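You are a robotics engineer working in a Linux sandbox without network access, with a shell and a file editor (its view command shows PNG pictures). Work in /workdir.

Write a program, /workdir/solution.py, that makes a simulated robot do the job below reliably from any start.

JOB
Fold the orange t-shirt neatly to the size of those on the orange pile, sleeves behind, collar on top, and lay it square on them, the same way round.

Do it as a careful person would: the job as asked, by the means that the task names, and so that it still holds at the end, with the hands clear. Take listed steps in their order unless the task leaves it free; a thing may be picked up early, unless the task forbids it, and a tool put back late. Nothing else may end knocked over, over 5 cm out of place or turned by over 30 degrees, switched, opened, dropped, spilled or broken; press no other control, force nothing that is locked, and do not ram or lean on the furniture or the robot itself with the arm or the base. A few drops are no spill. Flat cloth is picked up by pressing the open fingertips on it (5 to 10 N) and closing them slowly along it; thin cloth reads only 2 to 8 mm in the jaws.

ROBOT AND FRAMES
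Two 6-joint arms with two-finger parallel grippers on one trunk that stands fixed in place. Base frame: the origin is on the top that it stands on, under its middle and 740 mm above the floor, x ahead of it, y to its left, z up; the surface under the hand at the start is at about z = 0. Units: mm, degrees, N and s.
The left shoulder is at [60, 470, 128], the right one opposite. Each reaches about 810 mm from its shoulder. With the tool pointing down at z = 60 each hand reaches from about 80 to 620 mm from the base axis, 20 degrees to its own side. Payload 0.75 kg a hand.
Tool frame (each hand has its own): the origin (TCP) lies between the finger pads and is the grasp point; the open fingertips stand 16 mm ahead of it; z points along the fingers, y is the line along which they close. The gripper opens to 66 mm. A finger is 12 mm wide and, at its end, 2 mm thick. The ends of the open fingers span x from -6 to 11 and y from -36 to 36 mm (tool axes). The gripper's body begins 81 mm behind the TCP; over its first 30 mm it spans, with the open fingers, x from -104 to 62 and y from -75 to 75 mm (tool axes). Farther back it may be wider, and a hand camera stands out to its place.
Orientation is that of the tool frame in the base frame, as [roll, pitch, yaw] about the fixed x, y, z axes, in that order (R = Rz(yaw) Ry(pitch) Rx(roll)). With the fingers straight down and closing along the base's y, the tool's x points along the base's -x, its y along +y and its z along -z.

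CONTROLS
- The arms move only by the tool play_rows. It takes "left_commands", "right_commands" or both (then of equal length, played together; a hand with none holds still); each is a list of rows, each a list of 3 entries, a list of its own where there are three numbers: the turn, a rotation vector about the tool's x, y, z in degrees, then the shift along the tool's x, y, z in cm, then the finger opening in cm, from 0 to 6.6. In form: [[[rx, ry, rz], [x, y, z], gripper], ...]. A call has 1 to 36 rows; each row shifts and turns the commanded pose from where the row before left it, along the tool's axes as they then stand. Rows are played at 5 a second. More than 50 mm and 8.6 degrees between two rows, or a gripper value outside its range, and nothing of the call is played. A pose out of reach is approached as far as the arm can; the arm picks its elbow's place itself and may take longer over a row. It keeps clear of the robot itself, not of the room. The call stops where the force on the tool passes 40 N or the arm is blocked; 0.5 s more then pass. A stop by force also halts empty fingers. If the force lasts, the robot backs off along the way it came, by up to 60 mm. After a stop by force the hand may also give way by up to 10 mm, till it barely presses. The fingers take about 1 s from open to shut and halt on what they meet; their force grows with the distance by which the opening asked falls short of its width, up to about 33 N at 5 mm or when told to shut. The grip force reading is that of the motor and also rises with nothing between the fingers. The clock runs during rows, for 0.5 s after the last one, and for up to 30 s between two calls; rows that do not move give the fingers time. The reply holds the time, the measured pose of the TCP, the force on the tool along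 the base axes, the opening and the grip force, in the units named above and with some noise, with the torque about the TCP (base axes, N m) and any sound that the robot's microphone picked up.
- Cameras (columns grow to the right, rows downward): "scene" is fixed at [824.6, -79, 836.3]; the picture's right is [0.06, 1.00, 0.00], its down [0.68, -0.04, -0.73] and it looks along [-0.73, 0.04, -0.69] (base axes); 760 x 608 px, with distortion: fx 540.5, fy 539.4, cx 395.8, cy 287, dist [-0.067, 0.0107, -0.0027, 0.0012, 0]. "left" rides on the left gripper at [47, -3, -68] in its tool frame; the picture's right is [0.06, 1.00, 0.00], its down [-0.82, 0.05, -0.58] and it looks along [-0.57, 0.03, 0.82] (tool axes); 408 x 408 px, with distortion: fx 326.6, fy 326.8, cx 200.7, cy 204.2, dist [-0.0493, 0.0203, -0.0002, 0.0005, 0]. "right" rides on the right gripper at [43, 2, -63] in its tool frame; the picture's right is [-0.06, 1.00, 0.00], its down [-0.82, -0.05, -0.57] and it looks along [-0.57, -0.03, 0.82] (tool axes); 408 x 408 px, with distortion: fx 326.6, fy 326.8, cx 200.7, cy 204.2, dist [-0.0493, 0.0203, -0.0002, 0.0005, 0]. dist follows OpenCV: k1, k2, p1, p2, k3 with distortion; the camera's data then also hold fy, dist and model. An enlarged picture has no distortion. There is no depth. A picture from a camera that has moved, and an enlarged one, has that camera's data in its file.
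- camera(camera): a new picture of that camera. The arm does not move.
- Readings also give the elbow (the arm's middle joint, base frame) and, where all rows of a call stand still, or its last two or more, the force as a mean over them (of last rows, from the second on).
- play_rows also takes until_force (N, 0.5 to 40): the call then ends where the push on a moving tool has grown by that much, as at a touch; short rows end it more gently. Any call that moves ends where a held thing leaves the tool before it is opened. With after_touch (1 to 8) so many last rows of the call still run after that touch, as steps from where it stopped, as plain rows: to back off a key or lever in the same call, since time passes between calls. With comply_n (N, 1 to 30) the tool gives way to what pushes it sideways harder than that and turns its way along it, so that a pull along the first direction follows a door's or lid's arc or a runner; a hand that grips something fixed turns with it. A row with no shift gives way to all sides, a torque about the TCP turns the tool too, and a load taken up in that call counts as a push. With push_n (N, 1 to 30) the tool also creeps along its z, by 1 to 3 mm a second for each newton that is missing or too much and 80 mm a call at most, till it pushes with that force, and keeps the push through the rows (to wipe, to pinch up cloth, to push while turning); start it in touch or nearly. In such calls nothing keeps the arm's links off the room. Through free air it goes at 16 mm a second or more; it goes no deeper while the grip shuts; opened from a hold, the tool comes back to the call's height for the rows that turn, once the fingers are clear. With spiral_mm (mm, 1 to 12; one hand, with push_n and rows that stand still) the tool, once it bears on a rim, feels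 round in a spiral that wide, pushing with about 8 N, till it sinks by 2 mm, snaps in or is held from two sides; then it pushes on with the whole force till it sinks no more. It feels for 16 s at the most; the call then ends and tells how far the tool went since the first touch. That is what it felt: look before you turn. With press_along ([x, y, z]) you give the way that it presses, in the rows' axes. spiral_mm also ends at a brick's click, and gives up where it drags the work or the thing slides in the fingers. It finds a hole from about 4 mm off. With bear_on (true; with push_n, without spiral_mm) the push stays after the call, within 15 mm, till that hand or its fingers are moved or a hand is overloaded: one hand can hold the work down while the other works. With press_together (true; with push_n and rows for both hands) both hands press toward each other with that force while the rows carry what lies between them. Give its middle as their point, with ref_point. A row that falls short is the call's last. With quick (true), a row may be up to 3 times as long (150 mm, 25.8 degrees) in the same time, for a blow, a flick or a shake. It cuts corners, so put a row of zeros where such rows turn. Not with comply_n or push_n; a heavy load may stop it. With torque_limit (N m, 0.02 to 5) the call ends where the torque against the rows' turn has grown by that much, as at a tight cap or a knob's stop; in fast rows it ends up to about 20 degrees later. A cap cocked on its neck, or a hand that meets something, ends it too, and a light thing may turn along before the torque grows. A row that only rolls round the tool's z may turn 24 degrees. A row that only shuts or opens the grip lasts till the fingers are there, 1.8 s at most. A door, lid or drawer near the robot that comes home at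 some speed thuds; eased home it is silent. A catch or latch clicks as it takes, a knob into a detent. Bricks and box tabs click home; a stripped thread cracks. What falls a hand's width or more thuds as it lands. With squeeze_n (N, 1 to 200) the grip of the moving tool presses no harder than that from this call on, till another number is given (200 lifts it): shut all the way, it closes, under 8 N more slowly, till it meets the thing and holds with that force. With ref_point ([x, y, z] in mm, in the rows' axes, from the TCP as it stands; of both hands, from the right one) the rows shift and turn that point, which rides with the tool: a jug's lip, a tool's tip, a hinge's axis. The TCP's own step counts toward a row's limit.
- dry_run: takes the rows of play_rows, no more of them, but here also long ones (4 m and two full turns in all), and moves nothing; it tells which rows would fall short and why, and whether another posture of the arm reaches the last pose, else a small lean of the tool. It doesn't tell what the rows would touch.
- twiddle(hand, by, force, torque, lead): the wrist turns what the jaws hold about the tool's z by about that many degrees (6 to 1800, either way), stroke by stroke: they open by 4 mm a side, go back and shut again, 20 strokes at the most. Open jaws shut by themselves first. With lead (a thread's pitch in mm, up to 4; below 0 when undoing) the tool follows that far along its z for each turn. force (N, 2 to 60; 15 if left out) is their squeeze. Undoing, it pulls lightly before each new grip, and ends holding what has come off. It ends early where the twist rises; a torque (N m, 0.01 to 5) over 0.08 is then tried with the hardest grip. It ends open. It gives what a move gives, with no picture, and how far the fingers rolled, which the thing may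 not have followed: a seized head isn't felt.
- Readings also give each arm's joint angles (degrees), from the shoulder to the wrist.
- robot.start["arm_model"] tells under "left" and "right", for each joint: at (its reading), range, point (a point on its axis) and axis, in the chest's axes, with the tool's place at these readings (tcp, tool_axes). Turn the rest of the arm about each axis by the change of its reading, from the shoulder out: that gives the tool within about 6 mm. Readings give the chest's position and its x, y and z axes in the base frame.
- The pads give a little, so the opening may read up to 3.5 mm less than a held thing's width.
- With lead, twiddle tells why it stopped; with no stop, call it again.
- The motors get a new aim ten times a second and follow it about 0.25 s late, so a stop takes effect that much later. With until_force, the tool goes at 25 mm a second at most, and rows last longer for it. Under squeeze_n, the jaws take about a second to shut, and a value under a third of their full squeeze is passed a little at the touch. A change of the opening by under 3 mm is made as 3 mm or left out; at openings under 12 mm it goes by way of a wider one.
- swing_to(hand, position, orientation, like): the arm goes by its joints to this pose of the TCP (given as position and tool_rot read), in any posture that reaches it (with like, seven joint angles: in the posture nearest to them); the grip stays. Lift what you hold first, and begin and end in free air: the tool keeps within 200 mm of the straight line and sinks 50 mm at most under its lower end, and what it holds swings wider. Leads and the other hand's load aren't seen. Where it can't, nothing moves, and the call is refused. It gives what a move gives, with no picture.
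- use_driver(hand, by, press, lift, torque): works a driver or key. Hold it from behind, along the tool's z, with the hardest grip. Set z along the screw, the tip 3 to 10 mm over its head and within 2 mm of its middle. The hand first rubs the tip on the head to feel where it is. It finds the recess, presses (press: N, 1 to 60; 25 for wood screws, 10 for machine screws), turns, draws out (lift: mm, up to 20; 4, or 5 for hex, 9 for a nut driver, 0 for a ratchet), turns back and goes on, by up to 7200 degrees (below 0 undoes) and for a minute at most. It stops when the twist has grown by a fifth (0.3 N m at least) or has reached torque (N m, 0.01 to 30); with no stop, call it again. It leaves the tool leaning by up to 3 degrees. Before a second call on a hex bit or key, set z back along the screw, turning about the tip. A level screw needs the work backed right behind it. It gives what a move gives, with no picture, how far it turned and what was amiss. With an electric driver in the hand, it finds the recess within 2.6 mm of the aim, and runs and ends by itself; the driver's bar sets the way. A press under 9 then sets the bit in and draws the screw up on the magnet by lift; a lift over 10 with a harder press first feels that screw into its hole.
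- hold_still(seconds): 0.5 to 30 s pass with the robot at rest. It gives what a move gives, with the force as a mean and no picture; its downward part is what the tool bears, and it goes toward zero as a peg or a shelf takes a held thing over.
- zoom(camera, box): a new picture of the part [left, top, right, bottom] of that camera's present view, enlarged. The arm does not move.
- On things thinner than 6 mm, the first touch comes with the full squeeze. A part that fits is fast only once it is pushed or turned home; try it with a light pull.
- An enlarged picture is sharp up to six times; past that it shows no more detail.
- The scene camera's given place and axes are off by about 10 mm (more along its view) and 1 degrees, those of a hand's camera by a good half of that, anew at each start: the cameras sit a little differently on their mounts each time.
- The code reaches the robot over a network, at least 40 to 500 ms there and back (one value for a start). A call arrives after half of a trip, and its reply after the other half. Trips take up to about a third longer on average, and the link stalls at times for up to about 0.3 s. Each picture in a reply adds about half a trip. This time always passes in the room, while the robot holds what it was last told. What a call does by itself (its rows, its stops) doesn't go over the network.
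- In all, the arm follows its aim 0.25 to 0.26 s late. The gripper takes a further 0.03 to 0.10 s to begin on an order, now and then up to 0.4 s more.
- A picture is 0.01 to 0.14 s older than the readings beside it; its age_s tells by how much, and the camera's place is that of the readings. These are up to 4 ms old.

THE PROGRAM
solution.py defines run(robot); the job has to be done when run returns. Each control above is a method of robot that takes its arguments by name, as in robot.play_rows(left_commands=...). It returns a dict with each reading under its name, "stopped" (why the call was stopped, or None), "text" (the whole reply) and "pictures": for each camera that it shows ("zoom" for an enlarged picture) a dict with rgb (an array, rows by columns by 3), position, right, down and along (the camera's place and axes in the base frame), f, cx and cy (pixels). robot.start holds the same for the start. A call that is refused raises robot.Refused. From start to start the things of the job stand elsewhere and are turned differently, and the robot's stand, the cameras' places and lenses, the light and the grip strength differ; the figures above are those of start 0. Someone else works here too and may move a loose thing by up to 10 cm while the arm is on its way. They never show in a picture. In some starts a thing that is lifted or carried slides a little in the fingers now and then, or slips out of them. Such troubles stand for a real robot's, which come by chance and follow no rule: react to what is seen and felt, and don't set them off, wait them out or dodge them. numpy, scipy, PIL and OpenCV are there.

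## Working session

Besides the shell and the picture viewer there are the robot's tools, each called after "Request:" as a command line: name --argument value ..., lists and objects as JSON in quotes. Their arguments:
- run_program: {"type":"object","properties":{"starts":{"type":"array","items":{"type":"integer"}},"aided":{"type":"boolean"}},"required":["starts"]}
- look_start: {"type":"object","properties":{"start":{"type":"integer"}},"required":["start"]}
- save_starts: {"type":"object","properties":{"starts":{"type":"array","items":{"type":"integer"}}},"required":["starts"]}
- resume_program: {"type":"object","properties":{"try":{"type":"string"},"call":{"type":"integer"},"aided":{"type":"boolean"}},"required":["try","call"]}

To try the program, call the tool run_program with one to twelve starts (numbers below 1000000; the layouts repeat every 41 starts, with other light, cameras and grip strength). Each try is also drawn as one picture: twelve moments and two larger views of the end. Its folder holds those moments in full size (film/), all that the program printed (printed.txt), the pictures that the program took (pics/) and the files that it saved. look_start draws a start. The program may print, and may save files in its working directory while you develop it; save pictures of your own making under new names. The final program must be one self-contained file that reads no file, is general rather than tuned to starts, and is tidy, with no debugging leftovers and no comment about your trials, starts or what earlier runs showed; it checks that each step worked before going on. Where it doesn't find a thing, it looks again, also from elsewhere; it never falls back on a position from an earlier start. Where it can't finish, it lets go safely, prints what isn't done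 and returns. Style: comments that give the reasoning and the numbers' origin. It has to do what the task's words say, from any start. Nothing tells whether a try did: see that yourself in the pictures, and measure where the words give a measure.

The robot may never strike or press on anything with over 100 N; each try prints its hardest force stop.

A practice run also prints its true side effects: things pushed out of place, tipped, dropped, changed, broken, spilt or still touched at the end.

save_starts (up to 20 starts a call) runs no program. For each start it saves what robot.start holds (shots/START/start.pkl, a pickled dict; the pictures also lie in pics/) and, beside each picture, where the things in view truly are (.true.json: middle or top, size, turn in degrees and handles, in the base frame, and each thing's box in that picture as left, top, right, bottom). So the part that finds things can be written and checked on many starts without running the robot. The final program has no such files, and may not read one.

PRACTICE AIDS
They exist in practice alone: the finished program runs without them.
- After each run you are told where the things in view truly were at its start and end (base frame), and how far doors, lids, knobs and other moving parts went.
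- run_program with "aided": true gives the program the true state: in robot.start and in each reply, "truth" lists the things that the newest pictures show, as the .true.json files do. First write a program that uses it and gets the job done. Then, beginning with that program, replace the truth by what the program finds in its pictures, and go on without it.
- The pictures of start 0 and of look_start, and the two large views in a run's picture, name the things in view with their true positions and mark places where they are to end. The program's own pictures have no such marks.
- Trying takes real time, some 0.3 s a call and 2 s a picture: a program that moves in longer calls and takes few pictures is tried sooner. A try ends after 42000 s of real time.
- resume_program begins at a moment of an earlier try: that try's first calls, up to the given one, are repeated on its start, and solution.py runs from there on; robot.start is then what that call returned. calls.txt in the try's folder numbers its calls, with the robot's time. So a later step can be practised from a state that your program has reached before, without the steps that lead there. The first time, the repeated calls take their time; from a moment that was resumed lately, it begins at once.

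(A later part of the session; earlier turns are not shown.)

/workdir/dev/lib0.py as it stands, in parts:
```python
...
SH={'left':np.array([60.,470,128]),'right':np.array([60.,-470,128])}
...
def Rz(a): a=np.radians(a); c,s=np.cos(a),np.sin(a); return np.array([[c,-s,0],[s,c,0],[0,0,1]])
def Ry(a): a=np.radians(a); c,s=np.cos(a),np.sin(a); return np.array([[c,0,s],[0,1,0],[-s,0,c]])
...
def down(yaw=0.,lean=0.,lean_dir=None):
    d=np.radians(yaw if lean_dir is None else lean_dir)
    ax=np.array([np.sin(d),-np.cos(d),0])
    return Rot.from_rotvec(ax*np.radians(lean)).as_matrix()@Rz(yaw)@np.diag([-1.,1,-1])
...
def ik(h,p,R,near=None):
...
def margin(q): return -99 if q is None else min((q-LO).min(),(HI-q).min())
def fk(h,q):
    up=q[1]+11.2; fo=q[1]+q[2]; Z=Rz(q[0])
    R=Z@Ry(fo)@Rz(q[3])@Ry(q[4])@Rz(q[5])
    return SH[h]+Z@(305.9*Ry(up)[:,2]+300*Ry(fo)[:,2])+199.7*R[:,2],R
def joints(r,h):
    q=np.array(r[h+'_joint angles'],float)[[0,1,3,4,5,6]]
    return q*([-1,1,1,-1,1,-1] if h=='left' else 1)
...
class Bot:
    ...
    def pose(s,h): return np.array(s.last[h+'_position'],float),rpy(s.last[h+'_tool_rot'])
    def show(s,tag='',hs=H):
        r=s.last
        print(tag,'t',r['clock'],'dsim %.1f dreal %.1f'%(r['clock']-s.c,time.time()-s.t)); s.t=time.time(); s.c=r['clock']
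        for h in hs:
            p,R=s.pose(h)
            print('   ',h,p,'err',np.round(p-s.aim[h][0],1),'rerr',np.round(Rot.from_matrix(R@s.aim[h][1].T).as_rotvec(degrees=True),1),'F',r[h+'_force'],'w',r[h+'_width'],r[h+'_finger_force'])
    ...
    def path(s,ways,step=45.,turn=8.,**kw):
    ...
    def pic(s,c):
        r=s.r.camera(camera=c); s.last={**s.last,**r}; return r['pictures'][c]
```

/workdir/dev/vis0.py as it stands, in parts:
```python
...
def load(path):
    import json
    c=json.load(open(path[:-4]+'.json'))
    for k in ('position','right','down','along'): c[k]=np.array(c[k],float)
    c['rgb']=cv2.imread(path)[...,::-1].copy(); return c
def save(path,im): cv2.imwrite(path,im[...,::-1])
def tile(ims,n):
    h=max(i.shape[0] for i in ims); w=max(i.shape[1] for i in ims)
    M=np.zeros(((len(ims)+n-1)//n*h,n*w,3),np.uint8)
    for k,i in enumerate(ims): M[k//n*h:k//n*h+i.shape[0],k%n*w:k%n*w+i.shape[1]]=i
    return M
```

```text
view1 [ 267. -108.  230.] 215.05139288134492 {'name': 'orange t-shirt', 'centre': [303.0, -91.0, 457.0], 'corners': [[247.0, -29.0, 393.0], [257.0, -157.0, 294.0], [338.0, -158.0, 548.0], [355.0, -37.0, 296.0]], 'top_z': 721.0, 'own_corners': [[265.0, -57.0, 225.0], [240.0, -38.0, 394.0], [296.0, -112.0, 691.0], [342.0, -37.0, 263.0]], 'lies_open': 0.1, 'neck': [331.0, -135.0, 497.0]}
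pre t 45.3 dsim 1.8 dreal 15.8
    left [266.5   2.8 237.1] err [-5.3  0.4 -8. ] rerr [ 0.5  0.1 -0.3] F [-3.3, 5.0, -0.5] w 65.8 0.0
view2 [ 254. -107.  217.] 202.85625145693703 cross [256. -72.] [257. -72. 222.] 208.07658079239894 {'name': 'orange t-shirt', 'centre': [301.0, -88.0, 458.0], 'corners': [[253.0, -151.0, 293.0], [334.0, -158.0, 548.0], [354.0, -36.0, 297.0], [245.0, -28.0, 394.0]], 'top_z': 722.0, 'own_corners': [[267.0, -50.0, 226.0], [239.0, -37.0, 394.0], [296.0, -112.0, 691.0], [340.0, -34.0, 263.0]], 'lies_open': 0.1, 'neck': [328.0, -134.0, 497.0]}
shut t 49.1 dsim 3.8 dreal 33.7
    left [259.6 -83.7 225.7] err [ 1.3 -1.6  0.6] rerr [-0.  -0.3 -0.1] F [-2.3, 5.8, 0.5] w 0.0 31.4
{'name': 'orange t-shirt', 'centre': [328.0, 13.0, 412.0], 'corners': [[289.0, 272.0, 484.0], [314.0, -264.0, 495.0], [343.0, -246.0, 475.0], [331.0, 244.0, 495.0]], 'top_z': 529.0, 'own_corners': [[289.0, 272.0, 484.0], [340.0, 54.0, 334.0], [316.0, -260.0, 483.0], [325.0, 137.0, 213.0]], 'lies_open': 0.13, 'neck': [329.0, -112.0, 292.0]}
end t 51.8 dsim 2.7 dreal 27.2
    left [325.  248.4 476.9] err [-5.  -1.6 -3.1] rerr [-0.6  0.4 -0.8] F [-3.4, 0.8, -6.3] w 0.0 31.0
    right [ 327.9 -245.8  485.8] err [-2.1  4.2  5.8] rerr [ 1.4 -0.7  0.7] F [-0.8, 2.4, 3.4] w 0.9 33.5

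start 8: the program ran to its end; ended at 73 s after 35 calls; force stops 0; side effects: club tee is still touched; picture: runs/006_start8/film.png
truly, at the start (base frame, mm): orange t-shirt middle [238.0, -16.0, 28.0], its own corners (two of the hem, then the upper outer ends) [[301.0, -33.0, 2.0], [272.0, 54.0, 2.0], [241.0, 81.0, 1.0], [283.0, -98.0, 1.0]], the middle of its top edge [138.0, 3.0, 2.0], 20% lying open; folded orange t-shirt middle [309.0, 410.0, 31.0], turned 102.0 degrees; folded orange t-shirt middle [307.0, 412.0, 10.0], turned 99.0 degrees
truly, at the end (base frame, mm): orange t-shirt middle [339.0, 17.0, 436.0], its own corners (two of the hem, then the upper outer ends) [[344.0, -227.0, 437.0], [319.0, -144.0, 453.0], [388.0, 161.0, 389.0], [306.0, -5.0, 289.0]], the middle of its top edge [348.0, 171.0, 425.0], 21% lying open
.0, -57.0, 636.0], [274.0, -50.0, 566.0], [299.0, -44.0, 298.0], [354.0, -32.0, 335.0]], 'lies_open': 0.11, 'neck': [305.0, -79.0, 308.0]}
shut t 48.9 dsim 9.3 dreal 65.1
    left [312.  -92.4 254.9] err [ 1.4 -0.7 -0.4] rerr [-0.  -0.1  0.4] F [-2.7, 4.1, 0.6] w 2.1 0.5
{'name': 'orange t-shirt', 'centre': [305.0, 47.0, 367.0], 'corners': [[303.0, -165.0, 477.0], [320.0, -155.0, 474.0], [358.0, 162.0, 455.0], [288.0, 182.0, 496.0]], 'top_z': 506.0, 'own_corners': [[296.0, -91.0, 398.0], [284.0, -32.0, 381.0], [374.0, 110.0, 429.0], [296.0, 92.0, 184.0]], 'lies_open': 0.25, 'neck': [330.0, 157.0, 404.0]}
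swapped t 57.5 dsim 8.6 dreal 69.0
    left [288.1  96.3 704. ] err [-1.9  6.3  4. ] rerr [-0.2 -0.2  0.6] F [-2.0, 4.8, -9.2] w 0.5 32.3
    right [214.7 -95.6 225.3] err [ 0.7 -0.6  5.3] rerr [ 0.7 -0.5 -0.2] F [0.7, 0.8, 3.0] w 65.8 0.0
view1 [306.  89. 298.] 282.898287545072 {'name': 'orange t-shirt', 'centre': [291.0, 84.0, 524.0], 'corners': [[216.0, 114.0, 314.0], [275.0, -8.0, 386.0], [358.0, 56.0, 314.0], [295.0, 160.0, 473.0]], 'top_z': 735.0, 'own_corners': [[253.0, 98.0, 282.0], [292.0, 1.0, 382.0], [352.0, 79.0, 654.0], [272.0, 156.0, 429.0]], 'lies_open': 0.11, 'neck': [306.0, 109.0, 655.0]}
pre t 60.0 dsim 2.5 dreal 19.6
    right [308.5 -20.  303.7] err [-3.8  1.  -9.2] rerr [-0.8  0.7 -0.1] F [-4.3, -4.0, -1.8] w 65.8 0.0
view2 [293.  89. 290.] 274.5938175075756 cross [295.  65.] [296.  65. 294.] 277.7056353716669 {'name': 'orange t-shirt', 'centre': [292.0, 83.0, 524.0], 'corners': [[219.0, 117.0, 314.0], [275.0, -10.0, 387.0], [357.0, 51.0, 315.0], [298.0, 160.0, 474.0]], 'top_z': 735.0, 'own_corners': [[255.0, 98.0, 282.0], [291.0, 0.0, 383.0], [353.0, 78.0, 655.0], [276.0, 156.0, 429.0]], 'lies_open': 0.11, 'neck': [307.0, 108.0, 655.0]}
shut t 68.8 dsim 8.8 dreal 55.9
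    right [298.4  75.9 295.6] err [2.2 1.2 1. ] rerr [ 0.  -0.5 -0.3] F [-3.3, -4.0, -1.1] w 2.1 6.1
{'name': 'orange t-shirt', 'centre': [339.0, 17.0, 436.0], 'corners': [[315.0, -258.0, 463.0], [352.0, -234.0, 467.0], [353.0, 232.0, 492.0], [327.0, 245.0, 499.0]], 'top_z': 507.0, 'own_corners': [[344.0, -227.0, 437.0], [317.0, -145.0, 454.0], [388.0, 160.0, 390.0], [309.0, -6.0, 290.0]], 'lies_open': 0.21, 'neck': [348.0, 170.0, 425.0]}
end t 71.7 dsim 2.9 dreal 23.0
    left [330.  245.2 483.3] err [ 0.  -4.8  3.3] rerr [-1.1 -0.3 -0.8] F [0.7, -2.4, 3.4] w 0.5 32.0
    right [ 328.1 -246.5  475.8] err [-1.9  3.5 -4.2] rerr [0.5 0.8 1.1] F [-1.4, 0.5, -6.4] w 2.1 5.8

start 12: the program ran to its end; ended at 44 s after 35 calls; force stops 0; side effects: club tee is still touched; picture: runs/006_start12/film.png
truly, at the start (base frame, mm): orange t-shirt middle [110.0, 155.0, 28.0], its own corners (two of the hem, then the upper outer ends) [[46.0, 170.0, 2.0], [79.0, 84.0, 2.0], [110.0, 58.0, 1.0], [62.0, 235.0, 1.0]], the middle of its top edge [210.0, 139.0, 2.0], 21% lying open; folded orange t-shirt middle [191.0, -237.0, 31.0], turned -120.0 degrees; folded orange t-shirt middle [183.0, -239.0, 10.0], turned -123.0 degrees
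truly, at the end (base frame, mm): orange t-shirt middle [340.0, 254.0, 254.0], its own corners (two of the hem, then the upper outer ends) [[325.0, 291.0, 56.0], [313.0, 290.0, 168.0], [389.0, 279.0, 360.0], [314.0, 203.0, 107.0]], the middle of its top edge [334.0, 323.0, 297.0], 10% lying open
-81.0, 692.0], [374.0, -44.0, 485.0], [283.0, -89.0, 265.0], [326.0, -95.0, 466.0]], 'lies_open': 0.11, 'neck': [207.0, -74.0, 357.0]}
shut t 30.1 dsim 3.6 dreal 47.4
    left [324.8 -41.8 377.1] err [ 0.7 -0.4  0.3] rerr [-0.  -0.1  0.3] F [-2.2, 3.8, -0.2] w 1.1 27.5
{'name': 'orange t-shirt', 'centre': [305.0, 31.0, 396.0], 'corners': [[319.0, -165.0, 476.0], [338.0, 209.0, 404.0], [316.0, 203.0, 401.0], [279.0, -183.0, 495.0]], 'top_z': 511.0, 'own_corners': [[303.0, -163.0, 460.0], [347.0, -49.0, 253.0], [368.0, 168.0, 352.0], [335.0, 108.0, 424.0]], 'lies_open': 0.22, 'neck': [302.0, 141.0, 295.0]}
swapped t 36.6 dsim 6.5 dreal 56.4
    left [292.5  93.4 697.6] err [ 2.5  3.4 -2.4] rerr [0.5 0.7 1.1] F [-3.4, 5.8, -10.1] w 1.1 28.0
    right [220.7 -94.3 225.3] err [6.7 0.7 5.3] rerr [ 0.4 -0.7 -0.5] F [0.3, -0.4, 3.1] w 65.9 0.1
view1 [336.  76. 282.] 265.7184858257787 {'name': 'orange t-shirt', 'centre': [315.0, 70.0, 486.0], 'corners': [[337.0, 149.0, 578.0], [291.0, 149.0, 494.0], [280.0, -6.0, 388.0], [363.0, 6.0, 354.0]], 'top_z': 699.0, 'own_corners': [[304.0, 88.0, 287.0], [297.0, 107.0, 399.0], [369.0, 86.0, 590.0], [275.0, 14.0, 343.0]], 'lies_open': 0.11, 'neck': [326.0, 145.0, 523.0]}
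pre t 38.2 dsim 1.6 dreal 11.5
    right [334.5 -36.4 288.8] err [-6.8 -2.2 -6.9] rerr [-0.4  0.5 -0. ] F [-4.8, -4.8, -2.0] w 65.9 0.1
view2 [247.  76. 379.] 365.03868206577664 cross [285.  -8.] [326.  10. 296.] 281.73568148966297 {'name': 'orange t-shirt', 'centre': [312.0, 73.0, 487.0], 'corners': [[337.0, 149.0, 579.0], [292.0, 151.0, 496.0], [269.0, 5.0, 387.0], [356.0, 8.0, 354.0]], 'top_z': 700.0, 'own_corners': [[299.0, 97.0, 288.0], [294.0, 111.0, 400.0], [368.0, 85.0, 590.0], [268.0, 21.0, 344.0]], 'lies_open': 0.11, 'neck': [327.0, 145.0, 524.0]}
shut t 41.2 dsim 3.0 dreal 18.4
    right [328.8  23.2 299.2] err [0.7 1.4 1. ] rerr [ 0.4  0.2 -0.2] F [-3.9, -3.2, -0.5] w 0.0 25.7
{'name': 'orange t-shirt', 'centre': [340.0, 251.0, 254.0], 'corners': [[400.0, 297.0, 164.0], [318.0, 326.0, 265.0], [276.0, 227.0, 164.0], [391.0, 199.0, 122.0]], 'top_z': 473.0, 'own_corners': [[323.0, 284.0, 56.0], [314.0, 287.0, 167.0], [390.0, 276.0, 360.0], [312.0, 199.0, 107.0]], 'lies_open': 0.11, 'neck': [336.0, 321.0, 296.0]}
end t 43.4 dsim 2.2 dreal 16.7
    left [330.8 247.2 485. ] err [ 0.8 -2.8  5. ] rerr [-1.6 -1.  -0.5] F [1.2, -1.5, 4.6] w 1.1 27.2
    right [ 325.4 -249.   477.7] err [-4.6  1.  -2.3] rerr [ 0.5 -0.1  0.7] F [-3.1, -1.9, -4.9] w 0.0 25.5

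start 33: the program ran to its end; ended at 51 s after 35 calls; force stops 0; side effects: club tee is still touched; picture: runs/006_start33/film.png
truly, at the start (base frame, mm): orange t-shirt middle [105.0, 179.0, 28.0], its own corners (two of the hem, then the upper outer ends) [[42.0, 196.0, 2.0], [71.0, 109.0, 2.0], [102.0, 82.0, 1.0], [60.0, 261.0, 1.0]], the middle of its top edge [205.0, 160.0, 2.0], 21% lying open; folded orange t-shirt middle [180.0, -186.0, 31.0], turned -78.0 degrees; folded orange t-shirt middle [182.0, -188.0, 10.0], turned -81.0 degrees
truly, at the end (base frame, mm): orange t-shirt middle [307.0, 220.0, 338.0], its own corners (two of the hem, then the upper outer ends) [[304.0, 213.0, 92.0], [348.0, 218.0, 211.0], [341.0, 241.0, 444.0], [238.0, 190.0, 202.0]], the middle of its top edge [311.0, 264.0, 425.0], 10% lying open
, 312.0]}
shut t 35.7 dsim 3.8 dreal 32.5
    left [340.7 -16.3 286.8] err [ 1.7 -1.3  0.6] rerr [-0.  -0.2  0.2] F [-4.4, 5.4, 1.4] w 2.0 21.6
{'name': 'orange t-shirt', 'centre': [289.0, 38.0, 407.0], 'corners': [[329.0, -164.0, 476.0], [348.0, 161.0, 444.0], [271.0, 196.0, 491.0], [292.0, -188.0, 473.0]], 'top_z': 529.0, 'own_corners': [[299.0, -177.0, 462.0], [320.0, -12.0, 262.0], [315.0, 141.0, 437.0], [189.0, 18.0, 252.0]], 'lies_open': 0.27, 'neck': [281.0, 170.0, 406.0]}
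swapped t 42.7 dsim 7.0 dreal 79.5
    left [287.7  95.6 706.9] err [-2.3  5.6  6.9] rerr [-0.6 -0.2  0.1] F [1.5, 0.8, 1.6] w 2.0 22.3
    right [216.1 -97.7 224.5] err [ 2.1 -2.7  4.5] rerr [ 0.2 -0.7 -0.4] F [-0.8, 0.8, 2.5] w 65.8 0.1
view1 [320.  83. 412.] 405.2605301802773 {'name': 'orange t-shirt', 'centre': [255.0, 66.0, 555.0], 'corners': [[347.0, 66.0, 452.0], [248.0, 130.0, 711.0], [182.0, 68.0, 403.0], [267.0, -23.0, 337.0]], 'top_z': 735.0, 'own_corners': [[259.0, -23.0, 328.0], [293.0, 76.0, 446.0], [300.0, 70.0, 685.0], [201.0, 106.0, 394.0]], 'lies_open': 0.11, 'neck': [294.0, 75.0, 635.0]}
pre t 44.8 dsim 2.1 dreal 22.8
    right [325.9 -27.  430.7] err [-0.2  0.3 -4.6] rerr [-0.7  0.3  0.1] F [-5.3, -4.8, -5.9] w 65.8 0.0
view2 [228.  79. 555.] 540.0592426284783 cross [273.  -4.] [327.  25. 459.] 442.68527820348606 {'name': 'orange t-shirt', 'centre': [257.0, 71.0, 554.0], 'corners': [[353.0, 72.0, 453.0], [248.0, 130.0, 711.0], [188.0, 78.0, 412.0], [297.0, -5.0, 360.0]], 'top_z': 735.0, 'own_corners': [[267.0, -9.0, 325.0], [297.0, 82.0, 447.0], [300.0, 69.0, 686.0], [208.0, 119.0, 394.0]], 'lies_open': 0.1, 'neck': [295.0, 75.0, 636.0]}
!! right hand out of reach, approached as far as the arm can row 3 (row 3: the arm is stretched; short by 8.0 mm and 0.0 degrees)
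shut t 48.4 dsim 3.6 dreal 38.5
    right [327.3  27.3 457.8] err [ 0.9  1.5 -2.2] rerr [0.1 0.2 0. ] F [-2.0, -1.6, -1.3] w 0.0 17.5
{'name': 'orange t-shirt', 'centre': [308.0, 224.0, 338.0], 'corners': [[376.0, 253.0, 454.0], [285.0, 294.0, 393.0], [242.0, 194.0, 204.0], [358.0, 169.0, 153.0]], 'top_z': 543.0, 'own_corners': [[312.0, 223.0, 93.0], [351.0, 225.0, 212.0], [341.0, 242.0, 444.0], [239.0, 201.0, 201.0]], 'lies_open': 0.1, 'neck': [312.0, 264.0, 426.0]}
end t 50.9 dsim 2.5 dreal 26.2
    left [325.6 248.  486. ] err [-4.4 -2.   6. ] rerr [-1.2 -0.2 -0.4] F [-0.5, -1.8, 1.7] w 2.0 21.8
    right [ 330.4 -243.3  477.7] err [ 0.4  6.7 -2.3] rerr [0.4 0.4 0.8] F [0.6, 0.2, -2.8] w 0.0 17.5

start 19: the program ran to its end; ended at 57 s after 35 calls; force stops 0; side effects: club tee is still touched; picture: runs/006_start19/film.png
truly, at the start (base frame, mm): orange t-shirt middle [113.0, 195.0, 28.0], its own corners (two of the hem, then the upper outer ends) [[48.0, 186.0, 2.0], [110.0, 117.0, 2.0], [149.0, 105.0, 1.0], [40.0, 252.0, 1.0]], the middle of its top edge [213.0, 217.0, 2.0], 20% lying open; folded orange t-shirt middle [148.0, -205.0, 31.0], turned -62.0 degrees; folded orange t-shirt middle [150.0, -216.0, 10.0], turned -65.0 degrees
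truly, at the end (base frame, mm): orange t-shirt middle [342.0, 9.0, 419.0], its own corners (two of the hem, then the upper outer ends) [[316.0, -264.0, 466.0], [336.0, -89.0, 262.0], [333.0, 203.0, 345.0], [357.0, -43.0, 283.0]], the middle of its top edge [364.0, 171.0, 426.0], 18% lying open
303.0, -84.0, 695.0], [322.0, -94.0, 454.0], [276.0, -28.0, 262.0], [358.0, -116.0, 443.0]], 'lies_open': 0.11, 'neck': [330.0, 10.0, 353.0]}
shut t 39.3 dsim 4.3 dreal 40.8
    left [320.4 -45.8 308.5] err [ 3.1 -1.6  1.3] rerr [-0.2 -0.4  0.8] F [0.0, 0.5, 1.3] w 1.9 24.6
{'name': 'orange t-shirt', 'centre': [311.0, 29.0, 396.0], 'corners': [[315.0, -168.0, 489.0], [321.0, 185.0, 445.0], [269.0, 201.0, 489.0], [288.0, -182.0, 484.0]], 'top_z': 517.0, 'own_corners': [[310.0, -160.0, 462.0], [309.0, -91.0, 228.0], [271.0, 124.0, 351.0], [342.0, 43.0, 280.0]], 'lies_open': 0.2, 'neck': [305.0, 180.0, 497.0]}
swapped t 46.8 dsim 7.5 dreal 73.7
    left [290.3  99.9 706.4] err [0.3 9.9 6.4] rerr [-0.1 -0.1  0.6] F [-3.3, 4.0, -9.9] w 1.9 24.5
    right [217.3 -97.7 229.6] err [ 3.3 -2.7  9.6] rerr [ 0.7 -0.5 -0.7] F [0.1, -0.3, 2.2] w 66.0 0.2
view1 [313.  91. 372.] 355.607078717687 {'name': 'orange t-shirt', 'centre': [298.0, 61.0, 549.0], 'corners': [[382.0, 56.0, 496.0], [260.0, 136.0, 699.0], [207.0, 43.0, 346.0], [290.0, -7.0, 387.0]], 'top_z': 728.0, 'own_corners': [[276.0, 15.0, 310.0], [336.0, 54.0, 360.0], [279.0, 73.0, 594.0], [382.0, 56.0, 496.0]], 'lies_open': 0.1, 'neck': [298.0, 109.0, 722.0]}
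pre t 49.0 dsim 2.2 dreal 23.7
    right [317.9 -14.6 381.4] err [-1.   4.3 -4.2] rerr [-0.8  0.2  0.4] F [-4.2, -4.5, -4.3] w 66.0 0.0
view2 [258.  89. 304.] 290.5348864017853 cross [280.  24.] [281.  25. 334.] 320.25952694349223 {'name': 'orange t-shirt', 'centre': [299.0, 63.0, 549.0], 'corners': [[383.0, 54.0, 497.0], [260.0, 136.0, 700.0], [214.0, 60.0, 346.0], [313.0, 3.0, 415.0]], 'top_z': 728.0, 'own_corners': [[282.0, 25.0, 309.0], [337.0, 55.0, 361.0], [280.0, 76.0, 594.0], [383.0, 54.0, 497.0]], 'lies_open': 0.09, 'neck': [297.0, 109.0, 723.0]}
shut t 53.5 dsim 4.5 dreal 42.3
    right [282.6  32.6 333.3] err [1.  1.  0.4] rerr [ 0.1 -0.1  0. ] F [-4.1, -4.5, -0.1] w 1.4 33.3
{'name': 'orange t-shirt', 'centre': [342.0, 9.0, 419.0], 'corners': [[349.0, -238.0, 461.0], [369.0, 214.0, 462.0], [328.0, 243.0, 480.0], [309.0, -272.0, 473.0]], 'top_z': 505.0, 'own_corners': [[316.0, -264.0, 466.0], [344.0, -89.0, 262.0], [334.0, 202.0, 345.0], [363.0, -43.0, 284.0]], 'lies_open': 0.18, 'neck': [362.0, 172.0, 426.0]}
end t 56.1 dsim 2.6 dreal 25.6
    left [323.3 243.1 487. ] err [-6.7 -6.9  7. ] rerr [-1.2 -0.  -0.8] F [-1.2, -2.0, 1.1] w 1.9 24.1
    right [ 323.6 -247.5  476.1] err [-6.4  2.5 -3.9] rerr [0.6 0.4 1.2] F [-2.3, -0.7, -6.1] w 1.4 33.3

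start 6: the program crashed; ended at 41 s after 28 calls; force stops 0; side effects: none; picture: runs/006_start6/film.png
truly, at the start (base frame, mm): orange t-shirt middle [91.0, 171.0, 28.0], its own corners (two of the hem, then the upper outer ends) [[38.0, 210.0, 2.0], [35.0, 118.0, 2.0], [54.0, 82.0, 1.0], [78.0, 264.0, 1.0]], the middle of its top edge [178.0, 118.0, 2.0], 21% lying open; folded orange t-shirt middle [161.0, -274.0, 31.0], turned -107.0 degrees; folded orange t-shirt middle [157.0, -281.0, 10.0], turned -110.0 degrees
truly, at the end (base frame, mm): orange t-shirt middle [307.0, -142.0, 29.0], its own corners (two of the hem, then the upper outer ends) [[343.0, -28.0, 42.0], [290.0, -200.0, 21.0], [270.0, -159.0, 1.0], [277.0, -137.0, 15.0]], the middle of its top edge [277.0, -192.0, 2.0], 21% lying open; folded orange t-shirt middle [161.0, -274.0, 31.0], turned -107.0 degrees; folded orange t-shirt middle [157.0, -281.0, 10.0], turned -110.0 degrees
rr [4.2 4.1 3.6] rerr [ 0.1 -0.4  0.7] F [0.4, -0.3, 2.4] w 66.1 0.1
    right [290.3 -98.1 704.9] err [ 0.3 -8.1  4.9] rerr [ 0.1  0.2 -0.8] F [-2.1, -5.1, -10.5] w 1.9 20.7
view1 [387. -60. 316.] 302.20976428782683 {'name': 'orange t-shirt', 'centre': [307.0, -72.0, 502.0], 'corners': [[395.0, -82.0, 456.0], [295.0, 3.0, 348.0], [206.0, -61.0, 434.0], [279.0, -141.0, 710.0]], 'top_z': 723.0, 'own_corners': [[302.0, -96.0, 705.0], [294.0, -95.0, 491.0], [298.0, -18.0, 309.0], [289.0, -45.0, 448.0]], 'lies_open': 0.12, 'neck': [287.0, -74.0, 364.0]}
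pre t 30.2 dsim 2.2 dreal 18.6
    left [389.   47.8 324.1] err [-3.3 -1.6 -8.1] rerr [0.8 1.1 0.2] F [-6.3, 3.9, -3.4] w 66.1 0.1
view2 [331. -59. 333.] 317.9071751644819 cross [346. -13.] [346. -13. 333.] 318.28400292568705 {'name': 'orange t-shirt', 'centre': [307.0, -80.0, 503.0], 'corners': [[394.0, -84.0, 456.0], [294.0, -12.0, 345.0], [207.0, -78.0, 434.0], [279.0, -141.0, 711.0]], 'top_z': 724.0, 'own_corners': [[302.0, -96.0, 706.0], [295.0, -104.0, 492.0], [298.0, -35.0, 307.0], [288.0, -56.0, 447.0]], 'lies_open': 0.11, 'neck': [288.0, -89.0, 364.0]}
shut t 34.0 dsim 3.8 dreal 33.7
    left [346.3 -24.4 336.9] err [ 0.2 -1.4  1.1] rerr [-0.4  0.2 -0. ] F [0.6, 0.6, 1.1] w 0.0 14.5
{'name': 'orange t-shirt', 'centre': [303.0, -163.0, 271.0], 'corners': [[392.0, -213.0, 224.0], [360.0, -121.0, 106.0], [199.0, -132.0, 213.0], [243.0, -213.0, 141.0]], 'top_z': 517.0, 'own_corners': [[311.0, -163.0, 476.0], [295.0, -187.0, 260.0], [281.0, -153.0, 70.0], [282.0, -147.0, 218.0]], 'lies_open': 0.11, 'neck': [283.0, -205.0, 136.0]}
swapped t 40.9 dsim 6.9 dreal 51.0
    left [287.2  94.9 706.5] err [-2.8  4.9  6.5] rerr [-0.4  0.1  0.3] F [-1.4, 5.2, -7.8] w 0.0 14.3
    right [216.5 -97.5 224.5] err [ 2.5 -2.5  4.5] rerr [ 0.4 -0.6 -0.9] F [0.1, -0.2, 4.2] w 66.1 0.0
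Traceback (most recent call last):
  File "solution.py", line 140, in run
    regrasp(b,h)
    ~~~~~~~^^^^^
  File "solution.py", line 109, in regrasp
    c=b.pic(h); o1,p1,z=tip_bearing(c,xy); print('view1',p1.round(),z,b.shirt())
                        ~~~~~~~~~~~^^^^^^
  File "solution.py", line 104, in tip_bearing
    z=best[:,2].min(); band=best[best[:,2]<z+25]
      ~~~~^^^^^
TypeError: 'NoneType' object is not subscriptable

start 38: the program ran to its end; ended at 45 s after 35 calls; force stops 0; side effects: club tee is still touched; picture: runs/006_start38/film.png
truly, at the start (base frame, mm): orange t-shirt middle [102.0, 139.0, 28.0], its own corners (two of the hem, then the upper outer ends) [[40.0, 159.0, 2.0], [65.0, 71.0, 2.0], [94.0, 42.0, 1.0], [62.0, 223.0, 1.0]], the middle of its top edge [201.0, 114.0, 2.0], 20% lying open; folded orange t-shirt middle [177.0, -272.0, 31.0], turned -119.0 degrees; folded orange t-shirt middle [170.0, -274.0, 10.0], turned -121.0 degrees
truly, at the end (base frame, mm): orange t-shirt middle [336.0, 20.0, 388.0], its own corners (two of the hem, then the upper outer ends) [[327.0, -246.0, 490.0], [354.0, -30.0, 280.0], [365.0, 236.0, 429.0], [292.0, -70.0, 207.0]], the middle of its top edge [345.0, 146.0, 310.0], 19% lying open
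.0, -91.0, 705.0], [328.0, -147.0, 450.0], [340.0, -104.0, 231.0], [357.0, -75.0, 402.0]], 'lies_open': 0.1, 'neck': [266.0, -32.0, 297.0]}
shut t 30.0 dsim 3.8 dreal 30.4
    left [329.1 -95.7 274.1] err [ 1.6 -1.1  0.6] rerr [-0.2 -0.3  0.2] F [-4.2, 5.1, -1.1] w 2.5 33.0
{'name': 'orange t-shirt', 'centre': [310.0, 39.0, 371.0], 'corners': [[318.0, -155.0, 468.0], [286.0, 216.0, 370.0], [268.0, 199.0, 345.0], [295.0, -167.0, 484.0]], 'top_z': 495.0, 'own_corners': [[301.0, -157.0, 473.0], [312.0, -36.0, 225.0], [341.0, 138.0, 432.0], [348.0, 119.0, 339.0]], 'lies_open': 0.23, 'neck': [263.0, 182.0, 354.0]}
swapped t 36.9 dsim 6.9 dreal 71.4
    left [291.1  98.4 705.3] err [1.1 8.4 5.3] rerr [-0.5  0.2  0.7] F [-2.3, 3.8, -10.7] w 2.5 32.6
    right [214.4 -95.6 226.9] err [ 0.4 -0.6  6.9] rerr [ 0.3 -0.7 -0.4] F [1.3, 0.1, 2.4] w 66.0 0.0
view1 [374.  64. 286.] 271.5052625184611 {'name': 'orange t-shirt', 'centre': [302.0, 53.0, 488.0], 'corners': [[367.0, 11.0, 408.0], [308.0, 165.0, 506.0], [274.0, 123.0, 611.0], [263.0, -9.0, 310.0]], 'top_z': 713.0, 'own_corners': [[347.0, -9.0, 262.0], [356.0, 36.0, 406.0], [332.0, 47.0, 695.0], [303.0, 68.0, 318.0]], 'lies_open': 0.1, 'neck': [301.0, 139.0, 550.0]}
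pre t 38.6 dsim 1.7 dreal 17.5
    right [378.4 -44.1 293.3] err [-1.5  2.1 -8.2] rerr [-0.4  0.9  0.2] F [-4.5, -4.1, -2.5] w 66.0 0.0
view2 [313.  62. 221.] 205.58441273591816 cross [331.  11.] [330.  11. 242.] 226.296080396634 {'name': 'orange t-shirt', 'centre': [302.0, 56.0, 488.0], 'corners': [[340.0, 104.0, 425.0], [290.0, 168.0, 508.0], [249.0, 9.0, 326.0], [350.0, 3.0, 253.0]], 'top_z': 714.0, 'own_corners': [[356.0, 7.0, 262.0], [357.0, 48.0, 406.0], [332.0, 47.0, 696.0], [298.0, 74.0, 318.0]], 'lies_open': 0.1, 'neck': [289.0, 141.0, 552.0]}
shut t 42.4 dsim 3.8 dreal 28.7
    right [332.8  22.6 243.9] err [2.4 1.  0.5] rerr [-0.2 -0.2 -0.4] F [-1.0, -2.2, 0.2] w 0.2 32.4
{'name': 'orange t-shirt', 'centre': [336.0, 20.0, 388.0], 'corners': [[376.0, 251.0, 433.0], [331.0, 246.0, 473.0], [319.0, -251.0, 489.0], [334.0, -241.0, 483.0]], 'top_z': 498.0, 'own_corners': [[327.0, -246.0, 490.0], [358.0, -31.0, 280.0], [365.0, 235.0, 429.0], [290.0, -68.0, 205.0]], 'lies_open': 0.19, 'neck': [351.0, 145.0, 312.0]}
end t 44.7 dsim 2.3 dreal 21.5
    left [329.2 242.6 482. ] err [-0.8 -7.4  2. ] rerr [-1.2 -0.6 -0.6] F [1.6, -3.4, 5.8] w 2.3 33.1
    right [ 326.6 -248.8  478.1] err [-3.4  1.2 -1.9] rerr [0.7 0.2 0.9] F [-3.4, -1.6, -6.8] w 0.2 32.7

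start 0: the program ran to its end; ended at 52 s after 35 calls; force stops 0; side effects: club tee is still touched; picture: runs/006_start0/film.png
truly, at the start (base frame, mm): orange t-shirt middle [172.0, 59.0, 28.0], its own corners (two of the hem, then the upper outer ends) [[111.0, 81.0, 2.0], [133.0, -8.0, 2.0], [161.0, -37.0, 1.0], [134.0, 144.0, 1.0]], the middle of its top edge [270.0, 31.0, 2.0], 20% lying open; folded orange t-shirt middle [106.0, -209.0, 31.0], turned -59.0 degrees; folded orange t-shirt middle [108.0, -220.0, 10.0], turned -62.0 degrees
truly, at the end (base frame, mm): orange t-shirt middle [339.0, -17.0, 368.0], its own corners (two of the hem, then the upper outer ends) [[328.0, -246.0, 459.0], [320.0, -52.0, 258.0], [339.0, 243.0, 474.0], [348.0, -157.0, 195.0]], the middle of its top edge [345.0, 100.0, 258.0], 18% lying open
0], [369.0, -144.0, 477.0], [256.0, -70.0, 247.0], [319.0, -131.0, 434.0]], 'lies_open': 0.11, 'neck': [320.0, -8.0, 341.0]}
shut t 32.3 dsim 3.6 dreal 30.1
    left [ 263.4 -105.1  261.9] err [ 2.4 -2.3  1.7] rerr [-0.5 -0.5  0.5] F [-2.1, 4.2, -0.1] w 1.4 33.0
{'name': 'orange t-shirt', 'centre': [315.0, -9.0, 338.0], 'corners': [[344.0, 158.0, 266.0], [306.0, 170.0, 473.0], [287.0, -181.0, 489.0], [321.0, -162.0, 483.0]], 'top_z': 508.0, 'own_corners': [[293.0, -174.0, 474.0], [289.0, -76.0, 231.0], [313.0, 161.0, 471.0], [334.0, -127.0, 195.0]], 'lies_open': 0.2, 'neck': [338.0, 109.0, 234.0]}
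swapped t 39.9 dsim 7.6 dreal 67.3
    left [287.5  92.7 706.5] err [-2.5  2.7  6.5] rerr [-0.1 -0.1  0.8] F [-2.5, 5.2, -10.7] w 1.4 32.9
    right [ 214.3 -100.7  223.2] err [ 0.3 -5.7  3.2] rerr [-0.  -0.5 -0.8] F [1.2, 0.3, 2.7] w 66.0 0.0
view1 [268. 101. 209.] 193.9701018504265 {'name': 'orange t-shirt', 'centre': [306.0, 67.0, 435.0], 'corners': [[359.0, 5.0, 307.0], [354.0, 150.0, 520.0], [238.0, 74.0, 219.0], [297.0, -1.0, 272.0]], 'top_z': 719.0, 'own_corners': [[250.0, 67.0, 207.0], [243.0, 89.0, 370.0], [297.0, 86.0, 710.0], [291.0, 80.0, 234.0]], 'lies_open': 0.11, 'neck': [341.0, 128.0, 470.0]}
pre t 41.8 dsim 1.9 dreal 12.8
    right [267.2  -8.2 218.2] err [-6.6  1.1 -5.8] rerr [-0.4  0.1  0.5] F [-4.4, -4.1, -0.3] w 66.0 0.1
view2 [254. 101. 211.] 197.08212811672405 cross [257.  65.] [264.  66. 216.] 200.1225197170502 {'name': 'orange t-shirt', 'centre': [307.0, 73.0, 436.0], 'corners': [[358.0, 8.0, 292.0], [351.0, 155.0, 522.0], [250.0, 104.0, 370.0], [289.0, 11.0, 265.0]], 'top_z': 719.0, 'own_corners': [[255.0, 79.0, 207.0], [245.0, 93.0, 370.0], [297.0, 86.0, 710.0], [295.0, 90.0, 234.0]], 'lies_open': 0.11, 'neck': [338.0, 135.0, 471.0]}
shut t 49.4 dsim 7.6 dreal 51.1
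    right [269.4  79.1 217.7] err [-0.3  1.1  0.5] rerr [ 0.  -0.1 -0.2] F [-2.0, -3.7, 0.4] w 2.9 3.9
{'name': 'orange t-shirt', 'centre': [339.0, -17.0, 367.0], 'corners': [[332.0, -248.0, 491.0], [351.0, 238.0, 469.0], [333.0, 247.0, 472.0], [319.0, -254.0, 476.0]], 'top_z': 495.0, 'own_corners': [[329.0, -246.0, 459.0], [314.0, -51.0, 259.0], [339.0, 243.0, 475.0], [352.0, -156.0, 193.0]], 'lies_open': 0.17, 'neck': [352.0, 101.0, 258.0]}
end t 52.0 dsim 2.6 dreal 25.0
    left [328.8 245.8 480.6] err [-1.2 -4.2  0.6] rerr [-1.  -0.5 -0.2] F [1.6, -1.8, 4.7] w 1.4 34.0
    right [ 326.8 -251.2  477. ] err [-3.2 -1.2 -3. ] rerr [0.7 0.5 0.8] F [-3.1, -1.0, -6.0] w 2.9 3.9

start 35: the program ran to its end; ended at 56 s after 35 calls; force stops 0; side effects: club tee is still touched; picture: runs/006_start35/film.png
truly, at the start (base frame, mm): orange t-shirt middle [101.0, 145.0, 28.0], its own corners (two of the hem, then the upper outer ends) [[36.0, 150.0, 2.0], [82.0, 70.0, 2.0], [117.0, 50.0, 1.0], [42.0, 217.0, 1.0]], the middle of its top edge [203.0, 145.0, 2.0], 20% lying open; folded orange t-shirt middle [207.0, -169.0, 31.0], turned -59.0 degrees; folded orange t-shirt middle [210.0, -180.0, 10.0], turned -61.0 degrees
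truly, at the end (base frame, mm): orange t-shirt middle [331.0, 207.0, 328.0], its own corners (two of the hem, then the upper outer ends) [[313.0, 130.0, 88.0], [350.0, 196.0, 190.0], [338.0, 253.0, 442.0], [354.0, 269.0, 185.0]], the middle of its top edge [335.0, 292.0, 449.0], 13% lying open
5.0, 679.0], [316.0, -119.0, 483.0], [275.0, -100.0, 281.0], [266.0, -113.0, 463.0]], 'lies_open': 0.12, 'neck': [368.0, -35.0, 376.0]}
shut t 36.3 dsim 3.8 dreal 38.8
    left [279.9 -70.9 310.7] err [ 1.2 -2.   0.7] rerr [-0.1 -0.  -0.1] F [-1.0, 3.2, 0.2] w 2.1 32.0
{'name': 'orange t-shirt', 'centre': [302.0, 26.0, 426.0], 'corners': [[311.0, -177.0, 499.0], [325.0, 207.0, 475.0], [269.0, 204.0, 487.0], [272.0, -205.0, 480.0]], 'top_z': 526.0, 'own_corners': [[280.0, -199.0, 475.0], [298.0, -44.0, 277.0], [324.0, 146.0, 434.0], [317.0, -17.0, 259.0]], 'lies_open': 0.23, 'neck': [333.0, 181.0, 434.0]}
swapped t 43.5 dsim 7.2 dreal 84.0
    left [288.6  94.5 703.5] err [-1.4  4.5  3.5] rerr [-0.3 -0.1  0.4] F [-1.0, 2.7, -6.3] w 2.1 32.2
    right [218.2 -98.  222.6] err [ 4.2 -3.   2.6] rerr [ 0.3 -0.6 -0.9] F [0.5, 1.1, 3.1] w 66.0 0.3
view1 [278.  99. 356.] 341.4639541264454 {'name': 'orange t-shirt', 'centre': [297.0, 57.0, 560.0], 'corners': [[373.0, 20.0, 490.0], [361.0, 122.0, 646.0], [237.0, 116.0, 718.0], [260.0, -11.0, 335.0]], 'top_z': 729.0, 'own_corners': [[270.0, -3.0, 306.0], [302.0, 89.0, 429.0], [314.0, 71.0, 683.0], [345.0, 60.0, 441.0]], 'lies_open': 0.12, 'neck': [322.0, 105.0, 676.0]}
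pre t 45.5 dsim 2.0 dreal 21.1
    right [278.2  -8.9 365.8] err [-5.3  2.3 -5.7] rerr [-0.6  0.6  0.6] F [-4.4, -3.4, -3.5] w 66.0 0.0
view2 [255.  98. 273.] 259.8677824646066 cross [262.  52.] [263.  52. 297.] 283.5992648811516 {'name': 'orange t-shirt', 'centre': [297.0, 62.0, 560.0], 'corners': [[365.0, 18.0, 489.0], [366.0, 121.0, 648.0], [237.0, 116.0, 718.0], [264.0, 1.0, 333.0]], 'top_z': 729.0, 'own_corners': [[275.0, 10.0, 304.0], [295.0, 102.0, 431.0], [314.0, 71.0, 684.0], [345.0, 69.0, 442.0]], 'lies_open': 0.11, 'neck': [324.0, 105.0, 677.0]}
shut t 53.0 dsim 7.5 dreal 77.1
    right [267.8  62.1 301.4] err [2.2 1.2 2. ] rerr [ 0.1 -0.2 -0.6] F [0.0, -2.5, -1.1] w 1.0 0.4
{'name': 'orange t-shirt', 'centre': [333.0, 204.0, 329.0], 'corners': [[411.0, 199.0, 206.0], [320.0, 306.0, 397.0], [242.0, 126.0, 153.0], [363.0, 117.0, 205.0]], 'top_z': 539.0, 'own_corners': [[309.0, 135.0, 86.0], [354.0, 179.0, 193.0], [338.0, 253.0, 442.0], [346.0, 254.0, 185.0]], 'lies_open': 0.13, 'neck': [337.0, 292.0, 448.0]}
end t 55.6 dsim 2.6 dreal 29.9
    left [329.1 247.9 483.1] err [-0.9 -2.1  3.1] rerr [-0.5  0.2 -0.3] F [-2.8, 0.2, -4.7] w 2.1 31.4
    right [ 324.8 -250.5  476.9] err [-5.2 -0.5 -3.1] rerr [0.4 0.5 0.6] F [-2.3, -3.1, -6.0] w 0.0 24.8
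```

```bash
cd /workdir/dev
python3 -c "
from vis0 import *
import glob
ims=[load(sorted(glob.glob(f'../runs/006_start{i}/pics/*scene.png'))[-1])['rgb'][0:400,80:680] for i in (17,0,38,18,19,8)]
save('/tmp/m.png',tile(ims,3))
"
```

```text
(no output)
```

View /tmp/m.png

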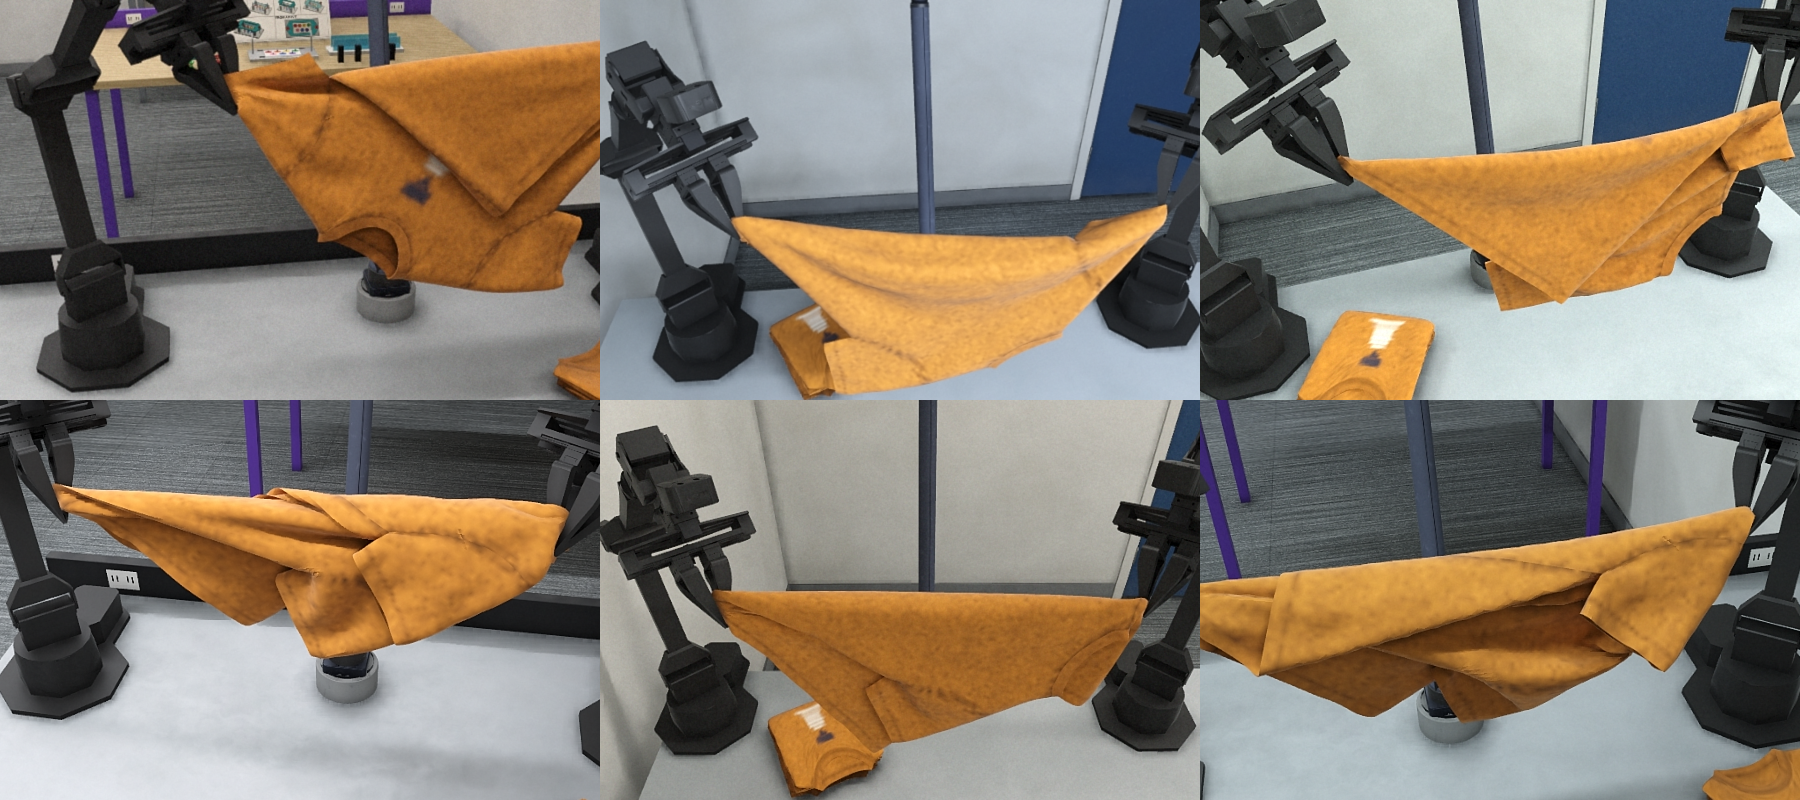

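```bash
cd /workdir/dev; cat >> lib0.py <<'E'
_log=open('log.txt','a')
import builtins
def print(*a): builtins.print(*a,file=_log,flush=True)
CAM_P=np.array([45.,0,-65]); CAM_A=np.array([-.57,0,.82])
def elbow(h,q): return SH[h]+Rz(q[0])@(305.9*Ry(q[1]+11.2)[:,2])
def jmove(b,targets):
    q0={h:joints(b.last,h) for h in targets}
    n=1
    for h in targets:
        P=[fk(h,q0[h]+(targets[h]-q0[h])*t) for t in np.linspace(0,1,21)]
        n=max(n,max(max(np.linalg.norm(a[0]-c[0])/44,Rot.from_matrix(a[1].T@c[1]).magnitude()*57.3/7.8) for a,c in zip(P,P[1:]))*20)
    n=int(np.ceil(n))
    return b.path({h:[(*fk(h,q0[h]+(targets[h]-q0[h])*t),None) for t in np.linspace(0,1,n+1)[1:]] for h in targets},step=49,turn=8.5)
E
cat > e4.py <<'E'
def aim_pose(h,T,rng):
    for _ in range(20000):
        d=rng.uniform(230,560); az=rng.uniform(-180,180); tilt=rng.uniform(0,45)
        A=down(rng.uniform(-180,180),tilt,az)
        R=A@Ry(34.8); c=T+rng.normal(0,25,3)*[1,1,0]-d*A[:,2]; p=c-R@CAM_P
        q=ik(h,p,R)
        if margin(q)<6 or q[4]<25 or q[2]<30 or abs(q[3])>80 or p[2]<170 or abs(elbow(h,q)[1])>500 or abs(p[1])>430: continue
        w=p-199*R[:,2]
        if min(w[0],p[0])<170 or abs(w[1])>470: continue
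        return q
def run(robot):
    b=Bot(robot); rng=np.random.default_rng(1); T=robot.start['truth']; data=[]
    park={h:ik(h,[300,s*440,280],down(0)) for h,s in zip(H,(1,-1))}
    jmove(b,park)
    heap=np.array(T[0]['centre']); pile=np.array(T[1]['centre'])
    for h in H:
        for k in range(22):
            tg=heap if k%3 else (heap+pile)/2
            if k%6==0 and np.linalg.norm(pile[:2]-SH[h][:2])<600: tg=pile
            q=aim_pose(h,tg,rng)
            if q is None: continue
            q0=joints(b.last,h); 
            if min(fk(h,q0+(q-q0)*t)[0][2] for t in np.linspace(0,1,15))<130: continue
            jmove(b,{h:q}); b.path({h:[(None,None,None)]*2}); b.show('v',[h])
            c=b.pic(h); z=robot.zoom(camera=h,box=[102,60,306,264])['pictures']['zoom']
            data.append(dict(h=h,q=joints(b.last,h),q0=q0,p=b.pose(h),c=c,z=z))
        jmove(b,{h:park[h]})
    data.append(dict(h='scene',c=b.pic('scene'),truth=T))
    pickle.dump(data,open('calib.pkl','wb'))
E
cat lib0.py e4.py > ../solution.py
```

```text
(no output)
```

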